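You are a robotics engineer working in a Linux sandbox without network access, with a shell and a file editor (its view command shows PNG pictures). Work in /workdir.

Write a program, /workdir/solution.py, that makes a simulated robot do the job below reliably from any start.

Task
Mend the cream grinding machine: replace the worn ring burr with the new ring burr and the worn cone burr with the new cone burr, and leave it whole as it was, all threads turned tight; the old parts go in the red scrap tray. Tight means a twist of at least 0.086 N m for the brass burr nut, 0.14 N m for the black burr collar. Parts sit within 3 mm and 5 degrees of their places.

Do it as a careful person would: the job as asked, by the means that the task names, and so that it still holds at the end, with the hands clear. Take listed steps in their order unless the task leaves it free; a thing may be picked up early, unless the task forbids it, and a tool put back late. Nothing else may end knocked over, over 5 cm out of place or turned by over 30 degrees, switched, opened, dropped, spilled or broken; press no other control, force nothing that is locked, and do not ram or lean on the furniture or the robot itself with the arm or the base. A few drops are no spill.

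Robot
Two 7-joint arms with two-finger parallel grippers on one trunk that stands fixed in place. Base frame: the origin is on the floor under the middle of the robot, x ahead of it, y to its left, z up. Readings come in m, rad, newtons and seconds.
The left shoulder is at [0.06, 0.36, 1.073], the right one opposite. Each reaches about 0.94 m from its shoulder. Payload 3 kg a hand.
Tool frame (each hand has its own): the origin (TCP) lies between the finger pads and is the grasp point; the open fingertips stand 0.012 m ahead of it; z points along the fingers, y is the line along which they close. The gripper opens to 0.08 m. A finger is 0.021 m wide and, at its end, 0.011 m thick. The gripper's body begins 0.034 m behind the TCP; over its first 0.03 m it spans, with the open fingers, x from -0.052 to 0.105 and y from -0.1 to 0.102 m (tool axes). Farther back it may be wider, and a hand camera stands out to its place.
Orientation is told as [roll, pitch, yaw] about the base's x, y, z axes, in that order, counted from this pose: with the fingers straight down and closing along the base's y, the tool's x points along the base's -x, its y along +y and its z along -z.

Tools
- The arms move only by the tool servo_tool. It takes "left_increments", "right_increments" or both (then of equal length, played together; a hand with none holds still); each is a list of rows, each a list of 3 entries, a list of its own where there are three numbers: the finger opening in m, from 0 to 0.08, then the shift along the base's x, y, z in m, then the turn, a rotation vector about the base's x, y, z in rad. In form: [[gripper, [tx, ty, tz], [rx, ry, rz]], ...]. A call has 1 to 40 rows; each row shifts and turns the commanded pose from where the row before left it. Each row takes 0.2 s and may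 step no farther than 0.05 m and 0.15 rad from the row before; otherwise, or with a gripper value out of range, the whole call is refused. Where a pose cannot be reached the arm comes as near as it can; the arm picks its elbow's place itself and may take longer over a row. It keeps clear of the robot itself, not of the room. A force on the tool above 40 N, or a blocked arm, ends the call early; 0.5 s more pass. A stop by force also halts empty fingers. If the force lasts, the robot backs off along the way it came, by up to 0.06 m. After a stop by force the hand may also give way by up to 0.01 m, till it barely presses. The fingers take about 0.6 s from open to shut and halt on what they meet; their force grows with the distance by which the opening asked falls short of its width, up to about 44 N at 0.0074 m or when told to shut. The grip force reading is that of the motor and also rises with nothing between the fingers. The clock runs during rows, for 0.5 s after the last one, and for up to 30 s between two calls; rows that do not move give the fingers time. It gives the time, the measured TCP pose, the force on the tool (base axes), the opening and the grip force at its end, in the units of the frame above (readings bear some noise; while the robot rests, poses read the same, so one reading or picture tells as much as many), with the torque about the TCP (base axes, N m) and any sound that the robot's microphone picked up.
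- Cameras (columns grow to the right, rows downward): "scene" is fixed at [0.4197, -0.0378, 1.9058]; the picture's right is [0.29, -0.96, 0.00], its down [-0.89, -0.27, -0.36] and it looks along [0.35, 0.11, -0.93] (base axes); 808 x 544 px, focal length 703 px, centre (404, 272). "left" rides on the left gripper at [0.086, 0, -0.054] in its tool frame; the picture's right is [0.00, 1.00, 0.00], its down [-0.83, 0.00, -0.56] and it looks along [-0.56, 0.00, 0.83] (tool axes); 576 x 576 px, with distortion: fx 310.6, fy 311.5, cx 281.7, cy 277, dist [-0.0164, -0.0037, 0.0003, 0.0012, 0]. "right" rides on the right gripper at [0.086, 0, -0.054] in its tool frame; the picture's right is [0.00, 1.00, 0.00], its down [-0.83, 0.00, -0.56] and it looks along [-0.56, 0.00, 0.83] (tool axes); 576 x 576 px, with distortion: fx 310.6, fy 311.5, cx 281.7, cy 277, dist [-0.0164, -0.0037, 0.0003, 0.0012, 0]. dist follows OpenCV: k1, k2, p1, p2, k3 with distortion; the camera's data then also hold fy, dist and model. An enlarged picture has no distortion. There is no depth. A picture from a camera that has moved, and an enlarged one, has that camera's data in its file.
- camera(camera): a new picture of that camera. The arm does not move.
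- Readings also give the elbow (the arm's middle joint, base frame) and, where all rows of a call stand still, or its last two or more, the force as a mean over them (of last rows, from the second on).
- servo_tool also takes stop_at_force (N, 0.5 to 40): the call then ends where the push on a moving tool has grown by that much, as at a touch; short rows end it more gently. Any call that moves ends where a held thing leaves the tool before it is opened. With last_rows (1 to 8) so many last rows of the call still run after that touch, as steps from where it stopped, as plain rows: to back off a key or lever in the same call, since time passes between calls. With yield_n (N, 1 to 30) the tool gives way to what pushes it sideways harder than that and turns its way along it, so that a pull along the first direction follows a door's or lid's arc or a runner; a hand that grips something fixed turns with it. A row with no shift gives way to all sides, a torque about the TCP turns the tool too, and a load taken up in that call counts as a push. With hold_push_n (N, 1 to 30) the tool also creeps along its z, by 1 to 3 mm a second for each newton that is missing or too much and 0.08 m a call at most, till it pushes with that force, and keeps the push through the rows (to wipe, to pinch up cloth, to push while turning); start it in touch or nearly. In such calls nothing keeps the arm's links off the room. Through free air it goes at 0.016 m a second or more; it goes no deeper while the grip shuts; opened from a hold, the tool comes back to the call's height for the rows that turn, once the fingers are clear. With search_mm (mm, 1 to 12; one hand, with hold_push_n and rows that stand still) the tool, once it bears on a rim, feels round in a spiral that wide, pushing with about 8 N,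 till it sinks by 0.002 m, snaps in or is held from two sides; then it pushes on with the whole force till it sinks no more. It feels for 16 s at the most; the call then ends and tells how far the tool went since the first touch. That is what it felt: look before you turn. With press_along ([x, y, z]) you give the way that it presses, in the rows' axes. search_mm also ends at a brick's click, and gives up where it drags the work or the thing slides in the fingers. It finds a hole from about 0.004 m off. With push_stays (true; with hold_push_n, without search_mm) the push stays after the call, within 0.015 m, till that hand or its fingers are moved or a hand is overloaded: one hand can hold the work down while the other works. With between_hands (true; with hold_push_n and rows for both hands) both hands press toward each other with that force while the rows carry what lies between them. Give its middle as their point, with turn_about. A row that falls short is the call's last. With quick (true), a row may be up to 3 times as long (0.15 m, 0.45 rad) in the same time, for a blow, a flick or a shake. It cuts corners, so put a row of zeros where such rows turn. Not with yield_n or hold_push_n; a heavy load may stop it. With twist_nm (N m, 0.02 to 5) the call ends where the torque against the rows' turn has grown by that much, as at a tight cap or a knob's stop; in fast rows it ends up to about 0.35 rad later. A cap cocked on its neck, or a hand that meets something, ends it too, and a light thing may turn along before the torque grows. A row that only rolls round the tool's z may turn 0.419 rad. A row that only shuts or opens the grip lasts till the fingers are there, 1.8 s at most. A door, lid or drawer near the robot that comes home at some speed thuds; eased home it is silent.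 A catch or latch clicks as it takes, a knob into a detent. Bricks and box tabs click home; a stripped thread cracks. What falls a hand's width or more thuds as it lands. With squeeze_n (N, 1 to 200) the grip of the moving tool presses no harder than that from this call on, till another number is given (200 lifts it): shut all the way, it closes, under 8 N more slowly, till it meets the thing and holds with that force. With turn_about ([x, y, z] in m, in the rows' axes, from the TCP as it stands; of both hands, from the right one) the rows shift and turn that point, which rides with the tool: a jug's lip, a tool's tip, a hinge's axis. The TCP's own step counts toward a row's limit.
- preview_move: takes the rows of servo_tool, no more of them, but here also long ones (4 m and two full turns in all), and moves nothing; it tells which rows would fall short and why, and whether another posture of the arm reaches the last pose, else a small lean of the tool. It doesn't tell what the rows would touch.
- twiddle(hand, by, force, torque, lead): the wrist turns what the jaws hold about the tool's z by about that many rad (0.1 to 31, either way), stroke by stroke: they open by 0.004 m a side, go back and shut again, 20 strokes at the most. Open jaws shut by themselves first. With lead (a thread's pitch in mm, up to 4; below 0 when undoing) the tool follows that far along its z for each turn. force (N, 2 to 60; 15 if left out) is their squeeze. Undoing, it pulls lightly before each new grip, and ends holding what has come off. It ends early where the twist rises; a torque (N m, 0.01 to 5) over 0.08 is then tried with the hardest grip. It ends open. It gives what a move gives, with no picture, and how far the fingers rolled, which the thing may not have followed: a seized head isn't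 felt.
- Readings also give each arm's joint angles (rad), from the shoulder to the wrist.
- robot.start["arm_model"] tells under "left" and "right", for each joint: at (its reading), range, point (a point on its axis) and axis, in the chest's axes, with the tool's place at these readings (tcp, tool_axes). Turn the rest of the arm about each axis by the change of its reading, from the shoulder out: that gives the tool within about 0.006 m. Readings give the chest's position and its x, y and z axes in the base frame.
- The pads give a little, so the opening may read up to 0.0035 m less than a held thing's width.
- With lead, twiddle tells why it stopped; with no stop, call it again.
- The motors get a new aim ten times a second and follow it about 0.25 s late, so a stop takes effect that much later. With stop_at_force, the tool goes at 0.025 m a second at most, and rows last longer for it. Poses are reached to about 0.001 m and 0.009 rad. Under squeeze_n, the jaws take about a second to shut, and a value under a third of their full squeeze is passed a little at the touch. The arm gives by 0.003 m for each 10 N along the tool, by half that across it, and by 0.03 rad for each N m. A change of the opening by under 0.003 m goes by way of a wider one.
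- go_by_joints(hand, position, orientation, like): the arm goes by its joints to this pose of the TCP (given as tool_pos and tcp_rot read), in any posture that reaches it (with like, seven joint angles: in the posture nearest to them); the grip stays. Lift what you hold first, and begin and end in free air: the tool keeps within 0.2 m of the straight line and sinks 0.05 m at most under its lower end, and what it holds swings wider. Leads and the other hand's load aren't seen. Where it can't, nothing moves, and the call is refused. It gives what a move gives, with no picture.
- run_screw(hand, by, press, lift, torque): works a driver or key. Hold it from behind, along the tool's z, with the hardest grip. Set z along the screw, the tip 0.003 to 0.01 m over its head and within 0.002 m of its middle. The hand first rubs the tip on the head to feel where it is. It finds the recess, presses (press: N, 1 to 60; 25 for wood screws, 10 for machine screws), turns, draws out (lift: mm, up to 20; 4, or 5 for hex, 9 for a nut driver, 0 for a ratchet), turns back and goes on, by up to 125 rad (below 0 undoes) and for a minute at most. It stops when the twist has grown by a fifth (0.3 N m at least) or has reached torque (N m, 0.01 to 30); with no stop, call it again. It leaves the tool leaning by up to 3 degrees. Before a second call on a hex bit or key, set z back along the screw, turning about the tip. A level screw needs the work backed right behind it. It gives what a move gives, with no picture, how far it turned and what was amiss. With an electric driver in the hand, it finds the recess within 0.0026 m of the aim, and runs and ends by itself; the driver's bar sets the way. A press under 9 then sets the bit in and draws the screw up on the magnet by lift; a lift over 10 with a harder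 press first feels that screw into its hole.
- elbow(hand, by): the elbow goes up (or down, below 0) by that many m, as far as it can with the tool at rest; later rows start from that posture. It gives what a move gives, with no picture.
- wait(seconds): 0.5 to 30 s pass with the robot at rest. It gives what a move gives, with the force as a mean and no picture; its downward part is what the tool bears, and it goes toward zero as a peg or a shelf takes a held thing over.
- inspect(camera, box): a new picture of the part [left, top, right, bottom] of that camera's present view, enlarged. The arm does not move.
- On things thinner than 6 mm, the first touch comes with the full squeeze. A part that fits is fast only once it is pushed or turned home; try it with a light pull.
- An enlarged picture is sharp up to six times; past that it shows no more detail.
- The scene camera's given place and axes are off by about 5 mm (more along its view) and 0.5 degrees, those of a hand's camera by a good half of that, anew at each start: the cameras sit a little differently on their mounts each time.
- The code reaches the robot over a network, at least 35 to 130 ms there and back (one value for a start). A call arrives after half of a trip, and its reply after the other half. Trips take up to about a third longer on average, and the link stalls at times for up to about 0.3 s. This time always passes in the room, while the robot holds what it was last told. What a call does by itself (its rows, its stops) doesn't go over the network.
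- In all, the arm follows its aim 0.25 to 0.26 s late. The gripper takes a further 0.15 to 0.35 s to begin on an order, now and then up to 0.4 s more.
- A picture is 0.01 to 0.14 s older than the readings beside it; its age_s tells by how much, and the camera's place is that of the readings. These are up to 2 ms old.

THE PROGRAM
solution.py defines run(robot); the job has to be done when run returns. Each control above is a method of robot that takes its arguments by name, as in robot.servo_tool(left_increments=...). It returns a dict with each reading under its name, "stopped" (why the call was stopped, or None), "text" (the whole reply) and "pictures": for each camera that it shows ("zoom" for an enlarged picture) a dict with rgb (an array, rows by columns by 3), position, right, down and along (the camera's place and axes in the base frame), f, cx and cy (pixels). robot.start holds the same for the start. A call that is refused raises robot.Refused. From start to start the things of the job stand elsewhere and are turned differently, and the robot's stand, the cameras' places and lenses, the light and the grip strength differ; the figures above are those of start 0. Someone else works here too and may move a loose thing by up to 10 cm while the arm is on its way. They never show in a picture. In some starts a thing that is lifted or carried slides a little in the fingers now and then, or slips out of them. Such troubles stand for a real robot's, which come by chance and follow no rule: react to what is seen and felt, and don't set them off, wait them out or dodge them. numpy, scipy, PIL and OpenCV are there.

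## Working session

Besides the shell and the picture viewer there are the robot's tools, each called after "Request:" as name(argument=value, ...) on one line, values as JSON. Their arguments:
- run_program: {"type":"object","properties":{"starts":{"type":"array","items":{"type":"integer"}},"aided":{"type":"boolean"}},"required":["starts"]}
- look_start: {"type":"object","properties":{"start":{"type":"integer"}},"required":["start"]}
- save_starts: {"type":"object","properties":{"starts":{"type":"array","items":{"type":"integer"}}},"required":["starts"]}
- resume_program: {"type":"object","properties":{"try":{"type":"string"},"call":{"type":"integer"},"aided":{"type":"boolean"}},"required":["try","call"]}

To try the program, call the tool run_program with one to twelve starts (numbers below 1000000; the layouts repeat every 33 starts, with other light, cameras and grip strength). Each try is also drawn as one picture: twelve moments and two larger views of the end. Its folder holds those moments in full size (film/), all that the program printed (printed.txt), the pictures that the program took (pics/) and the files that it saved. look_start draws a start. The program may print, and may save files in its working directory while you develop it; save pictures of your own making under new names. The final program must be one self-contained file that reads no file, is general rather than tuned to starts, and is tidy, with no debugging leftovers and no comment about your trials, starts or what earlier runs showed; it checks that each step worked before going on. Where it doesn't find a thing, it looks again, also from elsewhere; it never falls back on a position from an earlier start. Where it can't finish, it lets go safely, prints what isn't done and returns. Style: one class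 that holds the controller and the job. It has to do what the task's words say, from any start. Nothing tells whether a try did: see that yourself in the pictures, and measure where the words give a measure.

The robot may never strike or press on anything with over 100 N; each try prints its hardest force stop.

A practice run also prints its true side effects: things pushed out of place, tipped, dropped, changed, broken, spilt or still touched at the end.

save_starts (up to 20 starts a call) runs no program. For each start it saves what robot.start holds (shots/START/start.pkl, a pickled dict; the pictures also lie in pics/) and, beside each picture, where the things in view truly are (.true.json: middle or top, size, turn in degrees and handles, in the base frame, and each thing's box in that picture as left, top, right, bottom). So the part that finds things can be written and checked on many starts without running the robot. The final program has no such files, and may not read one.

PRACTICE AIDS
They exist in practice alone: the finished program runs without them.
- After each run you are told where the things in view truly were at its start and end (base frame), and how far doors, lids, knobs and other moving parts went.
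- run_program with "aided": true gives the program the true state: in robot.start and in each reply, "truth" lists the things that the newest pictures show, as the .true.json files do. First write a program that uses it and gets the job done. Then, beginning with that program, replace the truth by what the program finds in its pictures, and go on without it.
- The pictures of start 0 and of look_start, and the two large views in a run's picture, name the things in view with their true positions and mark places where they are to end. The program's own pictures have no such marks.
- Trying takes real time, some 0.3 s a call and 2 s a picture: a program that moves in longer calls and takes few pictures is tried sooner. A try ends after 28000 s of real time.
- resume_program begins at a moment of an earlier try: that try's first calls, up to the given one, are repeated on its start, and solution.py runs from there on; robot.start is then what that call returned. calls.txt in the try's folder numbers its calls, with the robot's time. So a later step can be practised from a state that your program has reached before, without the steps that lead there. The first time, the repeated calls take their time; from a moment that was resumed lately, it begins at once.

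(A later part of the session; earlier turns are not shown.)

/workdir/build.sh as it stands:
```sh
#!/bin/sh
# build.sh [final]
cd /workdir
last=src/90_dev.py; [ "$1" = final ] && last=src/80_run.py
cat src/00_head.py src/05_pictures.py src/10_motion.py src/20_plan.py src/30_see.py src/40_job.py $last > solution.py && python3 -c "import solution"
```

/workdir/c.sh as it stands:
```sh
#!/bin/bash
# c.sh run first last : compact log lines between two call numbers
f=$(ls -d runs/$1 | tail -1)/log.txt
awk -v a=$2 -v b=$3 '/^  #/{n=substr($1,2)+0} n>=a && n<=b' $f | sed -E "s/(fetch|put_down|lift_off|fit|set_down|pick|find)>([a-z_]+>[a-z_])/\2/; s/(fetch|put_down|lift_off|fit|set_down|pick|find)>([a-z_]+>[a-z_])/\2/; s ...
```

```bash
cd /workdir && sh c.sh 048_start574 1 70 | cut -c1-200; cat runs/048_start574/log.txt | head -60 | cut -c1-200
```

```text
#1 201.3 viewpoints>look_over>go r n5 p[0.7228,-0.146,0.9451] e[1.4,-0.5,-0.9] r[-0.003,0.003,0.312] F[-0.02,0.37,0.16] T-0.02 E[0.29,-0.27,1.29] w0.08 g0.1  
#2 PIC 0 right right search>spot_part>picture
#3 PIC 1 right zoom spot_part>look_at
locate ['ring'] foot [ 0.8079 -0.1838  0.7519] moved [-2.9  0.2 -0.1] lean 0.4 seen 0.96 [('worn ring',[0.808,-0.184,0.764],0.752,0)]
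-> has_colour ['worn ring'] True
-> is_mistaken ['worn ring'] False
locate ['ring'] foot [ 0.8077 -0.1837  0.7521] moved [-0.2  0.   0.1] lean 0.0 seen 0.95 [('worn ring',[0.808,-0.184,0.764],0.752,0)]
-> look_at ['right','worn ring'] True
-> spot_part ['right','worn ring'] True
-> search ['worn ring'] None
BEGIN bring worn ring tray
BEGIN pick right worn ring pick_pose
#4 203.9 move>approach r n1 p[0.7228,-0.1461,0.945] e[1.4,-0.6,-1.0] r[-0.003,0.003,0.312] F[-0.07,0.07,-0.1] T0.02 E[0.29,-0.27,1.29] w0.066 g0.0  
#5 206.4 move>approach>go r n9 p[0.8089,-0.1838,0.8342] e[1.2,-0.1,-1.4] r[-0.002,0.006,1.253] F[0.43,0.26,-0.03] T-0.02 E[0.36,-0.29,1.17] w0.066 g0.1  
#6 PIC 2 right zoom move>approach>look_at
locate ['ring'] foot [ 0.8077 -0.1836  0.7517] moved [-0.   0.1 -0.4] lean 1.4 seen 0.95 [('worn ring',[0.808,-0.184,0.764],0.752,0)]
-> has_colour ['worn ring'] True
-> is_mistaken ['worn ring'] False
locate ['ring'] foot [ 0.8077 -0.1835  0.7517] moved [-0.   0.1 -0.3] lean 0.0 seen 0.91 [('worn ring',[0.808,-0.184,0.764],0.752,0)]
-> look_at ['right','worn ring'] True
#7 208.1 move>close_on>feel_down>home_in r n3 p[0.809,-0.1837,0.8344] e[1.3,-0.2,-1.2] r[-0.004,0.006,1.251] F[-0.23,0.17,0.26] T-0.03 E[0.36,-0.29,1.17] w0.066 g0.1  
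#8 209.1 move>close_on>feel_down>home_in>trim r n2 p[0.8076,-0.1831,0.8354] e[1.0,0.2,-1.1] r[0.0,-0.004,1.251] F[-0.1,0.4,1.1] T-0.03 E[0.36,-0.29,1.17] w0.066 g0.0  
#9 211.4 move>close_on>feel_down>feel r n9 p[0.8076,-0.183,0.7935] e[1.0,0.3,-1.3] r[0.0,-0.004,1.251] F[0.1,0.6,0.4] T0.0 E[0.37,-0.29,1.15] w0.066 g0.0 
#10 212.6 move>close_on>feel_down>feel r n4 p[0.8073,-0.1832,0.7876] e[0.7,0.1,11.1] r[0.004,-0.001,1.252] F[0.2,0.7,1.1] T-0.01 E[0.37,-0.29,1.15] w0.066 g0.1 row 3: F; the commanded pose now lies on
#11 214.6 move>close_on>back_up r n7 p[0.8079,-0.1839,0.848] e[1.3,-0.6,0.4] r[0.0,-0.004,1.252] F[0.17,-0.07,-0.15] T-0.01 E[0.36,-0.29,1.18] w0.066 g0.0  
#12 PIC 3 right zoom move>look_at
locate ['ring'] foot [ 0.8074 -0.1836  0.7518] moved [-0.2 -0.1  0. ] lean 1.4 seen 0.96 [('worn ring',[0.808,-0.184,0.764],0.752,0)]
-> has_colour ['worn ring'] True
-> is_mistaken ['worn ring'] False
locate ['ring'] foot [ 0.8074 -0.1836  0.7518] moved [ 0.   0.1 -0.2] lean 0.0 seen 0.94 [('worn ring',[0.808,-0.184,0.764],0.752,0)]
-> look_at ['right','worn ring'] True
#13 216.2 move>take_stock>place_machine>look_at_machine r n1 p[0.8079,-0.1838,0.8479] e[1.3,-0.5,0.3] r[0.0,-0.004,1.252] F[0.06,0.43,0.0] T0.02 E[0.36,-0.29,1.18] w0.0799 g0.1  
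#14 218.9 move>take_stock>place_machine>look_at_machine>go r n10 p[0.7642,-0.0398,0.9475] e[1.2,0.2,-0.5] r[0.0,0.003,0.43] F[-0.22,0.29,0.24] T0.02 E[0.33,-0.23,1.21] w0.0799 g0.1  
#15 PIC 4 right zoom move>take_stock>place_machine>look_at_machine
locate ['seat','shaft','cone','nut'] foot [ 0.7626 -0.04    0.7517] moved [-0.4 -0.  -0.3] lean 0.0 seen 0.84 [('brass nut',[0.763,-0.04,0.899],0.891,0)]
#16 221.3 move>take_stock>place_machine>look_round>go r n7 p[0.732,-0.2098,1.0575] e[0.3,0.2,0.1] r[-0.004,0.299,0.002] F[-0.55,-0.95,0.4] T0.01 E[0.33,-0.3,1.25] w0.0799 g0.1  
#17 PIC 5 right right move>take_stock>place_machine>look_round>picture
#18 223.8 move>take_stock>place_machine>look_round>go>go r n9 p[0.6009,-0.3702,1.2728] e[1.0,-0.2,-0.1] r[-0.005,0.005,0.005] F[-0.48,-0.11,0.59] T0.0 E[0.13,-0.36,1.39] w0.0799 g0.1  
#19 226.2 move>take_stock>place_machine>look_round>go l n9 p[0.7313,0.1305,1.0576] e[-1.0,-0.3,-0.6] r[0.0,0.302,-0.003] F[-0.07,-0.05,0.04] T0.0 E[0.34,0.27,1.21] w0.0799 g0.0  
#20 PIC 6 left left move>take_stock>place_machine>look_round>picture
fit_flat [ 0.7606 -0.041   0.752 ] [0.   0.65]
-> place_machine ['right'] None 0.0
#21 229.0 move>take_stock>viewpoints>look_over>go>go l n9 p[0.6004,0.2907,1.2733] e[0.5,0.7,0.4] r[-0.002,0.005,0.0] F[-0.28,0.26,0.57] T0.0 E[0.13,0.35,1.39] w0.0799 g0.0  
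#22 231.8 move>take_stock>viewpoints>look_over>go r n11 p[0.7762,-0.2926,0.9463] e[0.5,0.1,0.3] r[-0.005,0.002,0.089] F[0.4,0.25,-0.57] T0.03 E[0.32,-0.32,1.27] w0.0799 g0.0  
#23 PIC 7 right right move>take_stock>picture
fit_flat [ 0.8578 -0.2988  0.752 ] [0.122 0.617]
-> spot_tray [] True
BEGIN search new ring [0.752 0.195 0.752]
#24 235.0 move>take_stock>search>viewpoints>look_over>go>go r n11 p[0.6014,-0.369,1.2733] e[1.5,1.0,0.4] r[0.0,0.003,0.004] F[-0.48,0.21,0.2] T0.04 E[0.13,-0.36,1.39] w0.0799 g0.0  
#25 237.6 move>take_stock>search>viewpoints>look_over>go l n10 p[0.7319,0.2011,0.9629] e[0.2,0.5,0.3] r[0.0,0.295,-0.234] F[0.82,-0.32,-0.45] T-0.02 E[0.32,0.28,1.24] w0.0799 g0.1  
#26 PIC 8 left zoom move>take_stock>search>look_at
locate ['ring'] foot [0.7514 0.1943 0.7511] moved [-0.6 -0.7 -0.9] lean 0.3 seen 0.99 [('new ring',[0.752,0.195,0.764],0.752,0)]
-> has_colour ['new ring'] True
-> is_mistaken ['new ring'] False
locate ['ring'] foot [0.7512 0.1944 0.7516] moved [-0.2  0.1 -0.4] lean 0.0 seen 0.99 [('new ring',[0.752,0.195,0.764],0.752,0)]
-> look_at ['left','new ring'] True
-> search ['new ring'] None
BEGIN search new cone [0.631 0.047 0.752]
#27 240.1 move>take_stock>search>viewpoints>look_over>go l n7 p[0.6121,0.0572,0.9624] e[-0.8,-0.6,-0.2] r[0.0,0.3,-0.503] F[-0.49,-0.46,-0.11] T0.0 E[0.26,0.24,1.3] w0.0799 g0.1  
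#28 PIC 9 left zoom move>take_stock>search>look_at
locate ['cone'] foot [0.6298 0.0464 0.7514] moved [-1.2 -0.6 -0.6] lean 0.6 seen 0.96 [('new cone',[0.631,0.047,0.764],0.752,0)]
-> has_colour ['new cone'] True
-> is_mistaken ['new cone'] False
locate ['cone'] foot [0.6298 0.0465 0.752 ] moved [ 0.   0.1 -0. ] lean 0.0 seen 0.96 [('new cone',[0.631,0.047,0.764],0.752,0)]
-> look_at ['left','new cone'] True
-> search ['new cone'] None
BEGIN search hopper [ 0.699 -0.208  0.752]
#29 243.4 move>take_stock>search>viewpoints>look_over>go>go l n11 p[0.5984,0.2905,1.2738] e[-1.5,0.5,0.9] r[0.002,-0.003,-0.004] F[-0.21,0.65,0.36] T0.0 E[0.13,0.35,1.39] w0.0799 g0.1  
#30 246.2 move>take_stock>search>viewpoints>look_over>go r n11 p[0.6782,-0.2126,0.9622] e[0.2,0.4,0.4] r[-0.002,0.3,0.237] F[0.5,0.41,-0.23] T-0.01 E[0.29,-0.29,1.3] w0.0799 g0.2  
#31 PIC 10 right zoom move>take_stock>search>look_at
locate ['hopper'] foot [ 0.6994 -0.2082  0.7514] moved [ 0.4 -0.2 -0.6] lean 0.1 seen 0.93 [('bean hopper',[0.7,-0.208,0.783],0.752,0)]
-> has_colour ['hopper'] True
-> is_mistaken ['hopper'] False
locate ['hopper'] foot [ 0.6993 -0.2081  0.7516] moved [-0.1  0.1 -0.4] lean 0.0 seen 0.93 [('bean hopper',[0.7,-0.208,0.783],0.752,0)]
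-> look_at ['right','hopper'] True
-> search ['hopper'] None
BEGIN search collar [ 0.674 -0.34   0.752]
#32 248.3 move>take_stock>search>viewpoints>look_over>go r n5 p[0.652,-0.3402,0.9621] e[-0.4,0.5,0.3] r[-0.002,0.3,0.035] F[0.08,-0.35,-0.09] T-0.01 E[0.27,-0.33,1.33] w0.0799 g0.0  
#33 PIC 11 right zoom move>take_stock>search>look_at
locate ['collar'] foot [ 0.6747 -0.3405  0.751 ] moved [ 0.7 -0.5 -1. ] lean 0.1 seen 0.94 [('black collar',[0.675,-0.34,0.771],0.752,0)]
-> has_colour ['collar'] True
-> is_mistaken ['collar'] False
locate ['collar'] foot [ 0.6745 -0.3405  0.7516] moved [-0.2  0.  -0.4] lean 0.0 seen 0.95 [('black collar',[0.675,-0.34,0.771],0.752,0)]
-> look_at ['right','collar'] True
-> search ['collar'] None
BEGIN search worn ring [ 0.8074 -0.1836  0.7518]
#34 250.8 move>take_stock>search>viewpoints>look_over>go r n6 p[0.7265,-0.2021,0.9462] e[-0.5,0.5,0.3] r[0.0,0.0,0.235] F[0.59,0.51,0.05] T0.0 E[0.28,-0.3,1.3] w0.0799 g0.0  
#35 PIC 12 right zoom move>take_stock>search>look_at
locate ['ring'] foot [ 0.8081 -0.1837  0.7514] moved [ 0.7 -0.1 -0.4] lean 0.3 seen 0.96 [('worn ring',[0.808,-0.184,0.764],0.752,0)]
-> has_colour ['worn ring'] True
-> is_mistaken ['worn ring'] False
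locate ['ring'] foot [ 0.8078 -0.1837  0.7517] moved [-0.3 -0.1 -0.3] lean 0.0 seen 0.96 [('worn ring',[0.808,-0.184,0.764],0.752,0)]
-> look_at ['right','worn ring'] True
-> search ['worn ring'] None
BEGIN pick right worn ring pick_pose
#36 252.4 move>approach r n1 p[0.7264,-0.2021,0.9461] e[-0.6,0.5,0.2] r[0.0,0.0,0.235] F[0.32,-0.12,0.14] T0.01 E[0.28,-0.3,1.3] w0.0657 g0.1  
#37 256.7 move>approach>go r n18 p[0.808,-0.1845,0.8364] e[0.2,-0.8,1.2] r[-0.002,0.0,2.466] F[-0.11,0.03,-0.39] T0.01 E[0.37,-0.32,1.17] w0.0657 g0.1  
#38 PIC 13 right zoom move>approach>look_at
locate ['ring'] foot [ 0.8078 -0.184   0.7516] moved [-0.  -0.3 -0.2] lean 1.4 seen 0.9 [('worn ring',[0.808,-0.184,0.764],0.752,0)]
-> has_colour ['worn ring'] True
-> is_mistaken ['worn ring'] False
locate ['ring'] foot [ 0.8077 -0.1839  0.7516] moved [-0.   0.1 -0.4] lean 0.0 seen 0.91 [('worn ring',[0.808,-0.184,0.764],0.752,0)]
-> look_at ['right','worn ring'] True
#39 258.3 move>close_on>feel_down>home_in r n3 p[0.8081,-0.1842,0.8357] e[0.4,-0.3,0.5] r[-0.002,0.0,2.466] F[-0.33,-0.17,0.02] T0.01 E[0.37,-0.32,1.17] w0.0657 g0.0  
#40 260.7 move>close_on>feel_down>feel r n9 p[0.8093,-0.1841,0.7933] e[1.6,-0.2,0.2] r[-0.002,0.0,2.466] F[0.1,-0.4,0.0] T0.03 E[0.38,-0.32,1.14] w0.0657 g0.1 
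#41 261.6 move>close_on>feel_down>trim r n2 p[0.8075,-0.1842,0.7938] e[1.0,-0.4,0.4] r[-0.004,0.002,2.466] F[-0.4,0.6,0.5] T-0.02 E[0.37,-0.32,1.15] w0.0657 g0.1  
#42 263.0 move>close_on>feel_down>feel r n4 p[0.8071,-0.1836,0.7753] e[0.6,0.2,0.6] r[-0.002,0.0,2.466] F[-0.2,-0.2,0.0] T0.02 E[0.38,-0.32,1.13] w0.0657 g0.1 
#43 264.7 move>close_on>grip r n1 p[0.807,-0.1837,0.7748] e[0.5,0.1,0.1] r[-0.002,0.0,2.466] F[0.12,-0.12,0.24] T0.0 E[0.38,-0.32,1.13] w0.0451 g31.1 
#44 266.1 move>fetch>pick r n4 p[0.8072,-0.184,0.805] e[0.7,-0.2,0.3] r[-0.002,0.0,2.466] F[0.9,0.0,-0.8] T-0.01 E[0.38,-0.32,1.16] w0.0451 g30.8  
BEGIN set_down right worn ring [ 0.8529 -0.2622  0.782   0.     -0.15   -1.0489]
#45 275.2 move>set_down>go r n36 p[0.8536,-0.2623,0.8214] e[0.7,-0.1,-0.6] r[-0.007,-0.146,-1.038] F[0.4,0.0,-1.3] T0.0 E[0.37,-0.28,1.12] w0.0451 g31.3  
#46 276.2 move>set_down>go r n2 p[0.8537,-0.2622,0.8219] e[0.8,0.0,-0.1] r[-0.005,-0.146,-1.047] F[0.2,-0.01,-0.8] T0.04 E[0.37,-0.28,1.12] w0.0451 g31.4  
#47 PIC 14 right zoom move>look_in_hand
locate ['ring'] foot [ 0.8555 -0.2651  0.7992] moved [ 0.6 -0.6  0.4] lean 8.9 seen 0.94 [('worn ring',[0.854,-0.263,0.811],0.796,8)]
#48 277.5 move>put_down>set_down r n2 p[0.8526,-0.2613,0.8217] e[1.0,0.4,-0.3] r[-0.005,-0.146,-1.047] F[0.5,0.3,-0.9] T-0.01 E[0.37,-0.28,1.12] w0.0451 g31.3  
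#49 281.2 move>set_down>feel r n18 p[0.8522,-0.2621,0.7814] e[0.6,-0.4,11.5] r[-0.005,-0.145,-1.047] F[0.0,-0.6,0.0] T0.01 E[0.38,-0.28,1.1] w0.0451 g31.1 row 16: F; the commanded pose now lies on the
#50 282.4 move>release r n1 p[0.8522,-0.2621,0.7814] e[0.6,-0.4,0.0] r[-0.005,-0.146,-1.047] F[0.06,-0.14,-0.16] T0.03 E[0.38,-0.28,1.1] w0.0571 g0.1  
#51 284.4 move>set_down>back_up r n7 p[0.8523,-0.2626,0.8417] e[0.7,-0.9,0.3] r[-0.005,-0.146,-1.047] F[-0.28,0.05,0.04] T-0.01 E[0.37,-0.28,1.13] w0.0571 g0.1  
#52 PIC 15 right zoom move>look_at
locate ['ring'] foot [ 0.8512 -0.2602  0.7558] moved [-2.2  2.8 -0.2] lean 0.2 seen 0.93 [('worn ring',[0.851,-0.26,0.768],0.756,0)]
-> has_colour ['worn ring'] True
-> is_mistaken ['worn ring'] False
locate ['ring'] foot [ 0.8511 -0.2601  0.7559] moved [-0.1  0.1 -0.1] lean 0.0 seen 0.92 [('worn ring',[0.851,-0.26,0.768],0.756,0)]
-> look_at ['right','worn ring'] True
#53 285.9 _run_code>withdraw>go l n2 p[0.5986,0.29,1.2736] e[-1.3,-0.0,0.7] r[0.002,-0.003,-0.004] F[0.17,-0.11,0.14] T-0.01 E[0.13,0.35,1.39] w0.0799 g0.0  
#54 289.2 _run_code>withdraw>go r n14 p[0.6011,-0.3705,1.2725] e[1.2,-0.5,-0.4] r[-0.004,0.002,0.0] F[-0.85,-0.51,0.69] T0.03 E[0.13,-0.37,1.39] w0.0571 g0.1  
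SAY not done: the worn cone to the tray,the new cone to the machine,the new ring to the machine,the collar to the machine,the hopper to the machine
BEGIN search worn ring [ 0.8   -0.12   0.752]
  #1 201.3 viewpoints>look_over>go r n5 p[0.7228, -0.146, 0.9451] e[1.4, -0.5, -0.9] r[-0.003, 0.003, 0.312] F[-0.02, 0.37, 0.16] T-0.02 E[0.29, -0.27, 1.29] w0.08 g0.1  
  #2 PIC 0 right right search>spot_part>picture
  #3 PIC 1 right zoom spot_part>look_at>close_up
      locate ['ring'] (0.006, 0.002, 0.05) foot [ 0.8079 -0.1838  0.7519] moved [-2.9  0.2 -0.1] lean 0.4 seen 0.96 [('worn ring burr', [0.808, -0.184, 0.764], 0.752, 0)]
    -> has_colour ['worn ring'] True
    -> is_mistaken ['worn ring'] False
      locate ['ring'] (0.002, 0.0005, 0.001) foot [ 0.8077 -0.1837  0.7521] moved [-0.2  0.   0.1] lean 0.0 seen 0.95 [('worn ring burr', [0.808, -0.184, 0.764], 0.752, 0)]
    -> look_at ['right', 'worn ring'] True
    -> spot_part ['right', 'worn ring'] True
    -> search ['worn ring'] None
BEGIN bring worn ring tray
BEGIN pick right worn ring pick_pose
  #4 203.9 move>fetch>pick>approach>set_fingers r n1 p[0.7228, -0.1461, 0.945] e[1.4, -0.6, -1.0] r[-0.003, 0.003, 0.312] F[-0.07, 0.07, -0.1] T0.02 E[0.29, -0.27, 1.29] w0.066 g0.0  
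  #5 206.4 move>fetch>pick>approach>go r n9 p[0.8089, -0.1838, 0.8342] e[1.2, -0.1, -1.4] r[-0.002, 0.006, 1.253] F[0.43, 0.26, -0.03] T-0.02 E[0.36, -0.29, 1.17] w0.066 g0.1  
  #6 PIC 2 right zoom move>fetch>pick>approach>look_at>close_up
      locate ['ring'] (0.004, 0.002, 0.05) foot [ 0.8077 -0.1836  0.7517] moved [-0.   0.1 -0.4] lean 1.4 seen 0.95 [('worn ring burr', [0.808, -0.184, 0.764], 0.752, 0)]
    -> has_colour ['worn ring'] True
    -> is_mistaken ['worn ring'] False
      locate ['ring'] (0.002, 0.0005, 0.001) foot [ 0.8077 -0.1835  0.7517] moved [-0.   0.1 -0.3] lean 0.0 seen 0.91 [('worn ring burr', [0.808, -0.184, 0.764], 0.752, 0)]
    -> look_at ['right', 'worn ring'] True
  #7 208.1 move>fetch>pick>close_on>feel_down>home_in r n3 p[0.809, -0.1837, 0.8344] e[1.3, -0.2, -1.2] r[-0.004, 0.006, 1.251] F[-0.23, 0.17, 0.26] T-0.03 E[0.36, -0.29, 1.17] w0.066 g0.1  
  #8 209.1 move>fetch>pick>close_on>feel_down>home_in>trim r n2 p[0.8076, -0.1831, 0.8354] e[1.0, 0.2, -1.1] r[0.0, -0.004, 1.251] F[-0.1, 0.4, 1.1] T-0.03 E[0.36, -0.29, 1.17] w0.066 g0.0  
  #9 211.4 move>fetch>pick>close_on>feel_down>feel r n9 p[0.8076, -0.183, 0.7935] e[1.0, 0.3, -1.3] r[0.0, -0.004, 1.251] F[0.1, 0.6, 0.4] T0.0 E[0.37, -0.29, 1.15] w0.066 g0.0 {'stop_at_force': 4.0} 
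  #10 212.6 move>fetch>pick>close_on>feel_down>feel r n4 p[0.8073, -0.1832, 0.7876] e[0.7, 0.1, 11.1] r[0.004, -0.001, 1.252] F[0.2, 0.7, 1.1] T-0.01 E[0.37, -0.29, 1.15] w0.066 g0.1 {'stop_at_force':
  #11 214.6 move>fetch>pick>close_on>back_up r n7 p[0.8079, -0.1839, 0.848] e[1.3, -0.6, 0.4] r[0.0, -0.004, 1.252] F[0.17, -0.07, -0.15] T-0.01 E[0.36, -0.29, 1.18] w0.066 g0.0  
  #12 PIC 3 right zoom move>find>look_at>close_up
      locate ['ring'] (0.004, 0.002, 0.05) foot [ 0.8074 -0.1836  0.7518] moved [-0.2 -0.1  0. ] lean 1.4 seen 0.96 [('worn ring burr', [0.808, -0.184, 0.764], 0.752, 0)]
    -> has_colour ['worn ring'] True
    -> is_mistaken ['worn ring'] False
      locate ['ring'] (0.002, 0.0005, 0.001) foot [ 0.8074 -0.1836  0.7518] moved [ 0.   0.1 -0.2] lean 0.0 seen 0.94 [('worn ring burr', [0.808, -0.184, 0.764], 0.752, 0)]
    -> look_at ['right', 'worn ring'] True
  #13 216.2 move>take_stock>place_machine>look_at_machine>set_fingers r n1 p[0.8079, -0.1838, 0.8479] e[1.3, -0.5, 0.3] r[0.0, -0.004, 1.252] F[0.06, 0.43, 0.0] T0.02 E[0.36, -0.29, 1.18] w0.0799 g0.1
  #14 218.9 move>take_stock>place_machine>look_at_machine>go r n10 p[0.7642, -0.0398, 0.9475] e[1.2, 0.2, -0.5] r[0.0, 0.003, 0.43] F[-0.22, 0.29, 0.24] T0.02 E[0.33, -0.23, 1.21] w0.0799 g0.1  
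  #15 PIC 4 right zoom move>take_stock>place_machine>look_at_machine>close_up
      locate ['seat', 'shaft', 'cone', 'nut'] (0.0015, 0.0003, 0.0001) foot [ 0.7626 -0.04    0.7517] moved [-0.4 -0.  -0.3] lean 0.0 seen 0.84 [('brass burr nut', [0.763, -0.04, 0.899], 0.891, 0)]
  #16 221.3 move>take_stock>place_machine>look_round>go r n7 p[0.732, -0.2098, 1.0575] e[0.3, 0.2, 0.1] r[-0.004, 0.299, 0.002] F[-0.55, -0.95, 0.4] T0.01 E[0.33, -0.3, 1.25] w0.0799 g0.1  
  #17 PIC 5 right right move>take_stock>place_machine>look_round>picture
  #18 223.8 move>take_stock>place_machine>look_round>go>go r n9 p[0.6009, -0.3702, 1.2728] e[1.0, -0.2, -0.1] r[-0.005, 0.005, 0.005] F[-0.48, -0.11, 0.59] T0.0 E[0.13, -0.36, 1.39] w0.0799 g0.1  
  #19 226.2 move>take_stock>place_machine>look_round>go l n9 p[0.7313, 0.1305, 1.0576] e[-1.0, -0.3, -0.6] r[0.0, 0.302, -0.003] F[-0.07, -0.05, 0.04] T0.0 E[0.34, 0.27, 1.21] w0.0799 g0.0  
  #20 PIC 6 left left move>take_stock>place_machine>look_round>picture
      fit_flat [ 0.7606 -0.041   0.752 ] [0.   0.65]
    -> place_machine ['right'] None 0.0
  #21 229.0 move>take_stock>viewpoints>look_over>go>go l n9 p[0.6004, 0.2907, 1.2733] e[0.5, 0.7, 0.4] r[-0.002, 0.005, 0.0] F[-0.28, 0.26, 0.57] T0.0 E[0.13, 0.35, 1.39] w0.0799 g0.0  
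  #22 231.8 move>take_stock>viewpoints>look_over>go r n11 p[0.7762, -0.2926, 0.9463] e[0.5, 0.1, 0.3] r[-0.005, 0.002, 0.089] F[0.4, 0.25, -0.57] T0.03 E[0.32, -0.32, 1.27] w0.0799 g0.0  
  #23 PIC 7 right right move>take_stock>picture
      fit_flat [ 0.8578 -0.2988  0.752 ] [0.122 0.617]
    -> spot_tray [] True
BEGIN search new ring [0.752 0.195 0.752]
  #24 235.0 move>take_stock>search>viewpoints>look_over>go>go r n11 p[0.6014, -0.369, 1.2733] e[1.5, 1.0, 0.4] r[0.0, 0.003, 0.004] F[-0.48, 0.21, 0.2] T0.04 E[0.13, -0.36, 1.39] w0.0799 g0.0  
  #25 237.6 move>take_stock>search>viewpoints>look_over>go l n10 p[0.7319, 0.2011, 0.9629] e[0.2, 0.5, 0.3] r[0.0, 0.295, -0.234] F[0.82, -0.32, -0.45] T-0.02 E[0.32, 0.28, 1.24] w0.0799 g0.1  
  #26 PIC 8 left zoom move>take_stock>search>look_at>close_up
      locate ['ring'] (0.004, 0.002, 0.05) foot [0.7514 0.1943 0.7511] moved [-0.6 -0.7 -0.9] lean 0.3 seen 0.99 [('new ring burr', [0.752, 0.195, 0.764], 0.752, 0)]
    -> has_colour ['new ring'] True
    -> is_mistaken ['new ring'] False
      locate ['ring'] (0.002, 0.0005, 0.001) foot [0.7512 0.1944 0.7516] moved [-0.2  0.1 -0.4] lean 0.0 seen 0.99 [('new ring burr', [0.752, 0.195, 0.764], 0.752, 0)]
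    -> look_at ['left', 'new ring'] True
    -> search ['new ring'] None
BEGIN search new cone [0.631 0.047 0.752]
  #27 240.1 move>take_stock>search>viewpoints>look_over>go l n7 p[0.6121, 0.0572, 0.9624] e[-0.8, -0.6, -0.2] r[0.0, 0.3, -0.503] F[-0.49, -0.46, -0.11] T0.0 E[0.26, 0.24, 1.3] w0.0799 g0.1  
```

```bash
cd /workdir && ls runs/048_start574 | head -20; grep -n -i "tray" runs/048_start574/printed.txt | head -10 | cut -c1-250; ls runs/046_start574 2>/dev/null | head; cat x40.py | head -50
```

```text
calls.txt
film
film.png
index.jsonl
log.txt
pics
printed.txt
solution.py
1:not done: the worn cone to the tray, the new cone to the machine, the new ring to the machine, the collar to the machine, the hopper to the machine
calls.txt
film
film.png
pics
printed.txt
solution.py
import subprocess; subprocess.run(['sh','build.sh'])
import base64, plantest, off2
from off2 import *
j0=job('046_start574'); j=plantest.setup(574); j.mount_error=j0.mount_error; j.board_tint=j0.board_tint
z=j.machine[2]; j.fitted=list(OLD_BUILD[:2]); j.loose.update(hopper=(np.array([.699,-.208,z]),UP),collar=(np.array([.674,-.34,z]),UP))
for hand, side in zip(HANDS, (1, -1)):
    x,_,zz=j.shoulder[hand]+(0.54,0,0.2); j.rest[hand]=np.array([x,j.machine[1]+0.33*side,zz,0,0,0])
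state={a:b for a,b in j.__dict__.items() if a not in ("robot","now","lens") and not callable(b)}
state["lens"]={c:dict(v,rgb=v["rgb"].shape,edges={}) for c,v in j.lens.items()}
s=open('solution.py').read().replace('STATE = None\n','STATE = %r\n'%base64.b64encode(pickle.dumps(state)).decode())
open('solution.py','w').write(s+'''

def mend(self):
    self.aim = {h: self.measured(h) for h in HANDS}
    self.search("worn ring", np.array([0.80, -0.12, self.machine[2]]))
    self.bring("worn ring", "tray")


BurrChange.mend = mend
''')
```

```bash
cd /workdir && sed -n 1,130p solution.py
```

```text
"""Change the ring burr and the cone burr of the grinding machine.

A tool pose is [x, y, z, roll, pitch, yaw] in the base frame, with the yaw not wrapped.
Every part is round, so its place is the middle of its foot and the direction of its axis.
Things are found by laying their known outlines on the edges of a picture.
"""
import itertools

import cv2
import numpy as np
from scipy.spatial.transform import Rotation

HANDS = ("left", "right")
UP = np.array([0.0, 0.0, 1.0])
TOOL_DOWN = np.diag([-1.0, 1.0, -1.0])
ROW_TIME = 0.2

# The robot, in m and rad.
ARM_LENGTH, WRIST_BACK, WRIST_SIDE = 0.7194, 0.207, 0.088
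YAW_RANGE = {"left": (-3.45, 1.9), "right": (-1.9, 3.45)}  # from the line shoulder - hand
LOW_PITCH_RANGE = (-0.45, 0.9)  # how far the hand can lean close to a table
FINGER_TIP, PALM, WALL_OPENING = 0.012, 0.034, 0.0215
HAND_BODY = np.array([point for xs, half_y, count, zs in (
    ((-0.025, 0.0, 0.025), 0.102, 11, (-0.034,)),  # the gripper's body
    ((-0.039, 0.039), 0.102, 11, (-0.051,)),
    ((-0.047, 0.047), 0.102, 11, (-0.067,)),
    ((-0.052, 0.052), 0.102, 11, (-0.083, -0.103)),
    ((-0.052,), 0.021, 3, (-0.048, -0.064)),  # its plug
    ((0.088, 0.102), 0.021, 3, (-0.052,)),  # the camera
    ((0.06, 0.078, 0.116), 0.021, 3, (-0.071, -0.09)),
    ((-0.056, 0.0, 0.056), 0.09, 5, (-0.125, -0.155)),  # the wrist
) for point in itertools.product(xs, np.linspace(-half_y, half_y, count), zs)])
UPRIGHT = [(0.0, 0.0)]  # choices of the tool's roll and pitch
SLIGHT = UPRIGHT + [(0.0, -0.15), (0.0, 0.15), (-0.15, 0.0), (0.15, 0.0)]
PITCHED = [(0.0, pitch / 10) for pitch in range(-5, 6)]
LEANING = [(roll / 10, pitch / 10) for roll in range(-2, 3) for pitch in range(-6, 7)]

# Parts, in m and N m. grip: height of the TCP over the foot; width: between the pads;
# seat: height of the foot over the machine's foot; clear: the same where it is just free of
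# the machine; pitch and turns: its thread; twists: that to tighten it with, and that to check
# it with; bore: radius of its opening at the top; mouth: that of the opening in its foot;
# ledge: the radius over which a thing dropped on it stays on it, and at what height.
SHAPES = {
    "hopper": dict(radius=0.029, height=0.070, grip=0.043, width=0.058, seat=0.140, clear=0.157,
                   ledge=(0.0, 0.07)),
    "collar": dict(radius=0.030, height=0.038, grip=0.024, width=0.060, seat=0.114, clear=0.157,
                   bore=0.0245, ledge=(0.019, 0.03), pitch=0.002, turns=2, twists=(0.22, 0.17)),
    "ring": dict(radius=0.023, height=0.024, grip=0.0235, width=0.046, seat=0.112, clear=0.157,
                 bore=0.016, mouth=0.0175),
    "nut": dict(radius=0.0105, height=0.016, grip=0.0148, width=0.020, seat=0.139, clear=0.150,
                mouth=0.0038, pitch=0.001, turns=6, twists=(0.16, 0.11)),
    "cone": dict(radius=0.016, height=0.024, grip=0.026, width=0.020, seat=0.115, clear=0.150),
}
OLD_BUILD = ("worn cone", "nut", "worn ring", "collar", "hopper")
NEW_BUILD = ("new cone", "nut", "new ring", "collar", "hopper")
BARE_MACHINE = [("seat", 0.112), ("shaft", 0.112)]

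# Half sections in mm: radius, height, and how the circle at that corner shows in a picture.
HIDDEN, SHARP, ROUNDED = range(3)
PROFILES = {
    "hopper": ((0, 0, 0), (24.2, 0.5, 1), (24.2, 12, 0), (29, 22, 2), (29, 62.4, 1), (29, 68.5, 1),
               (27.5, 70, 1), (0, 70, 0)),
    "collar": ((27, 0, 0), (29.8, 0, 1), (29.8, 37, 1), (28.9, 38, 1), (25.5, 38, 1), (24.5, 37, 1),
               (24.5, 26, 0), (19, 26, 1), (19, 22, 1), (27, 22, 0)),
    "ring": ((17, 0, 0), (23, 0.5, 1), (23, 23.5, 1), (16, 24, 0), (12, 10, 0)),
    "nut": ((0, 12, 0), (3, 12, 0), (3, 0.8, 1), (3.8, 0, 1), (9.5, 0, 1), (10.4, 0.8, 1),
            (10.5, 11.7, 2), (8.95, 15, 1), (0, 16, 0)),
    "cone": ((4.4, 0, 0), (15.5, 0, 1), (15.8, 4.2, 2), (9, 12, 0), (8, 24, 0), (4.4, 24, 1)),
    "seat": ((0, 0, 0), (27, 0, 1), (27, 9, 1), (26, 10, 1), (24.4, 10, 1), (23.3, 9, 1),
             (23.3, 1, 0), (0, 1, 0)),
    "shaft": ((0, 0, 0), (11.9, 2.8, 1), (4, 3, 1), (4, 25, 1), (3, 25, 1), (3, 35, 1), (2, 36, 1),
              (0, 36, 0)),
}
# Brightness, redness and blueness against those of the board: the mean and its spread.
TINTS = {
    "new": ((-0.15, -0.10, 0.20), (0.45, 0.05, 0.07)),
    "worn": ((-1.35, 0.23, -0.01), (0.45, 0.15, 0.1)),
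    "nut": ((-0.65, 0.13, -0.56), (0.45, 0.08, 0.16)),
    "collar": ((-1.35, -0.04, 0.08), (0.4, 0.09, 0.14)),
    "hopper": ((-1.0, 0.10, 0.07), (0.35, 0.12, 0.1)),
}
# The machine's body, plate, spout and switch, from its shaft: x from and to, y from and to, height.
MACHINE_BOXES = ((-0.054, 0.051, -0.051, 0.051, 0.112), (-0.089, 0.053, -0.053, 0.053, 0.013),
                 (-0.082, -0.05, -0.012, 0.012, 0.104), (-0.016, 0.018, -0.057, -0.045, 0.06))
# Boxes to keep out of, round the board: middle, half sizes and height.
SURROUNDINGS = (((0.7, 0, 0), (0.5, 2.0), 0.06), ((0.712, 0, 0), (0.5, 2.0), 0.26),
                ((0, -1.06, 0), (2.0, 0.5), 2.0))
BOARD_HALF, BOARD_THICKNESS = (0.155, 0.34), 0.012
TRAY_HALF, TRAY_HEIGHT, TRAY_FLOOR = (0.05, 0.07), 0.026, 0.004


def rotation(pose):
    return Rotation.from_euler("xyz", np.asarray(pose)[..., 3:])


def tool_axes(pose):
    """Matrices whose columns are the tool's x, y and z in the base frame."""
    return rotation(pose).as_matrix() @ TOOL_DOWN


def raised(pose, height):
    pose = np.array(pose, float)
    pose[..., 2] += height
    return pose


def turned(angle):
    """The matrix of a turn about the vertical."""
    cos, sin = np.cos(angle), np.sin(angle)
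    return np.array([[cos, -sin, 0.0], [sin, cos, 0.0], [0.0, 0.0, 1.0]])


def standing(axis):
    """The least turn that takes the vertical to this axis, as a matrix."""
    normal = np.cross(UP, axis)
    size = np.linalg.norm(normal)
    normal = normal / size if size > 1e-9 else np.array([1.0, 0.0, 0.0])
    return Rotation.from_rotvec(normal * np.arctan2(size, axis[2])).as_matrix()


def lean_of(axis):
    return np.arctan2(np.hypot(*axis[:2]), axis[2])


def askew(axis):
    """The pitch by which an axis, given in the tool frame, leans when the tool points down."""
    return np.arctan2(-axis[..., 0], -axis[..., 2])


def lattice(halves, step):
```

View /workdir/runs/048_start574/film.png

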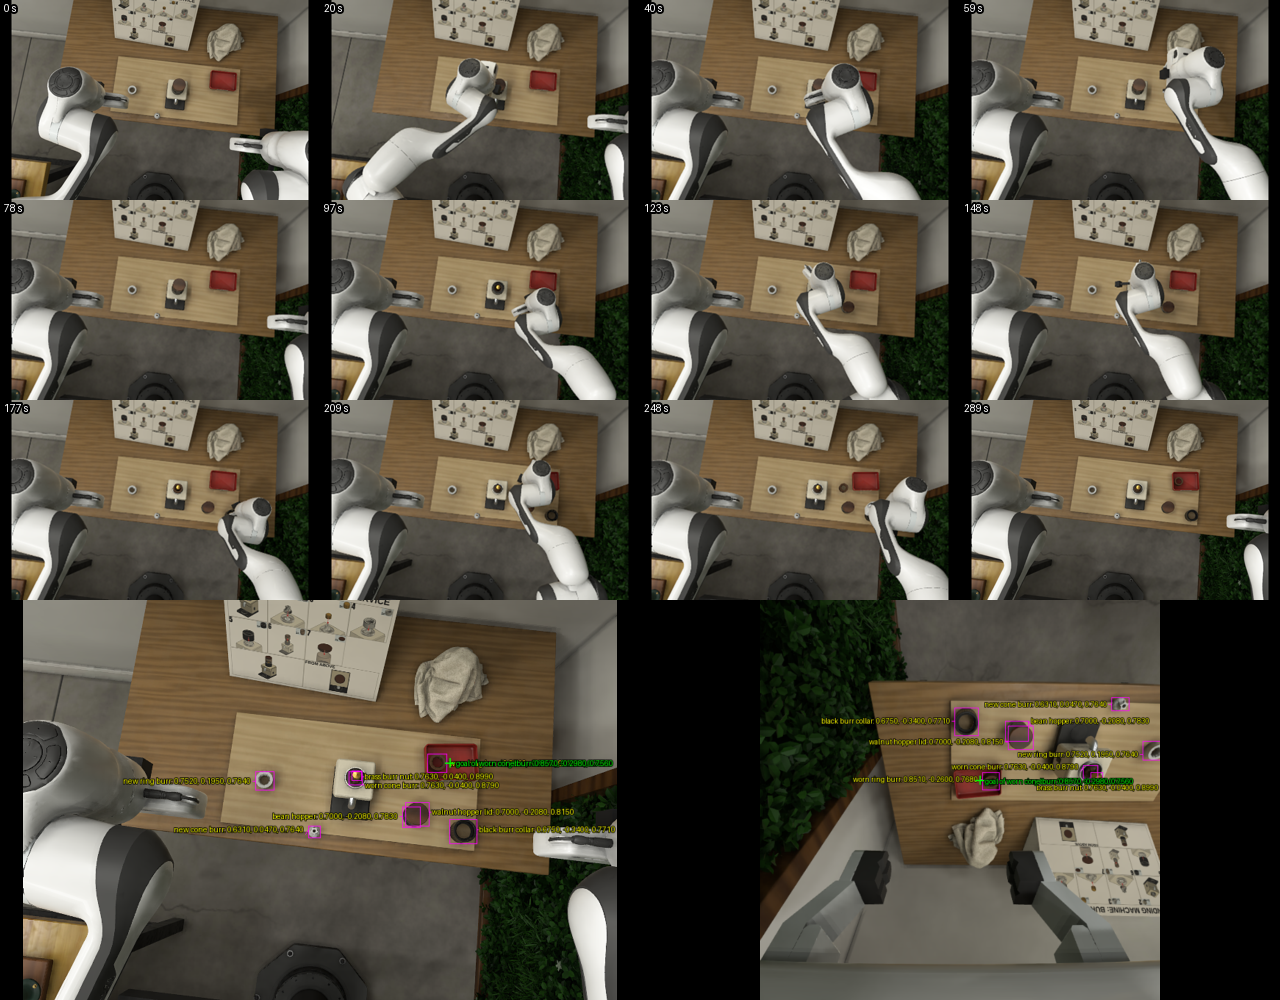

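```bash
cd /workdir && cp solution.py old/final_049.py && rm -rf src_049 && cp -r src src_049
```

```text
(no output)
```

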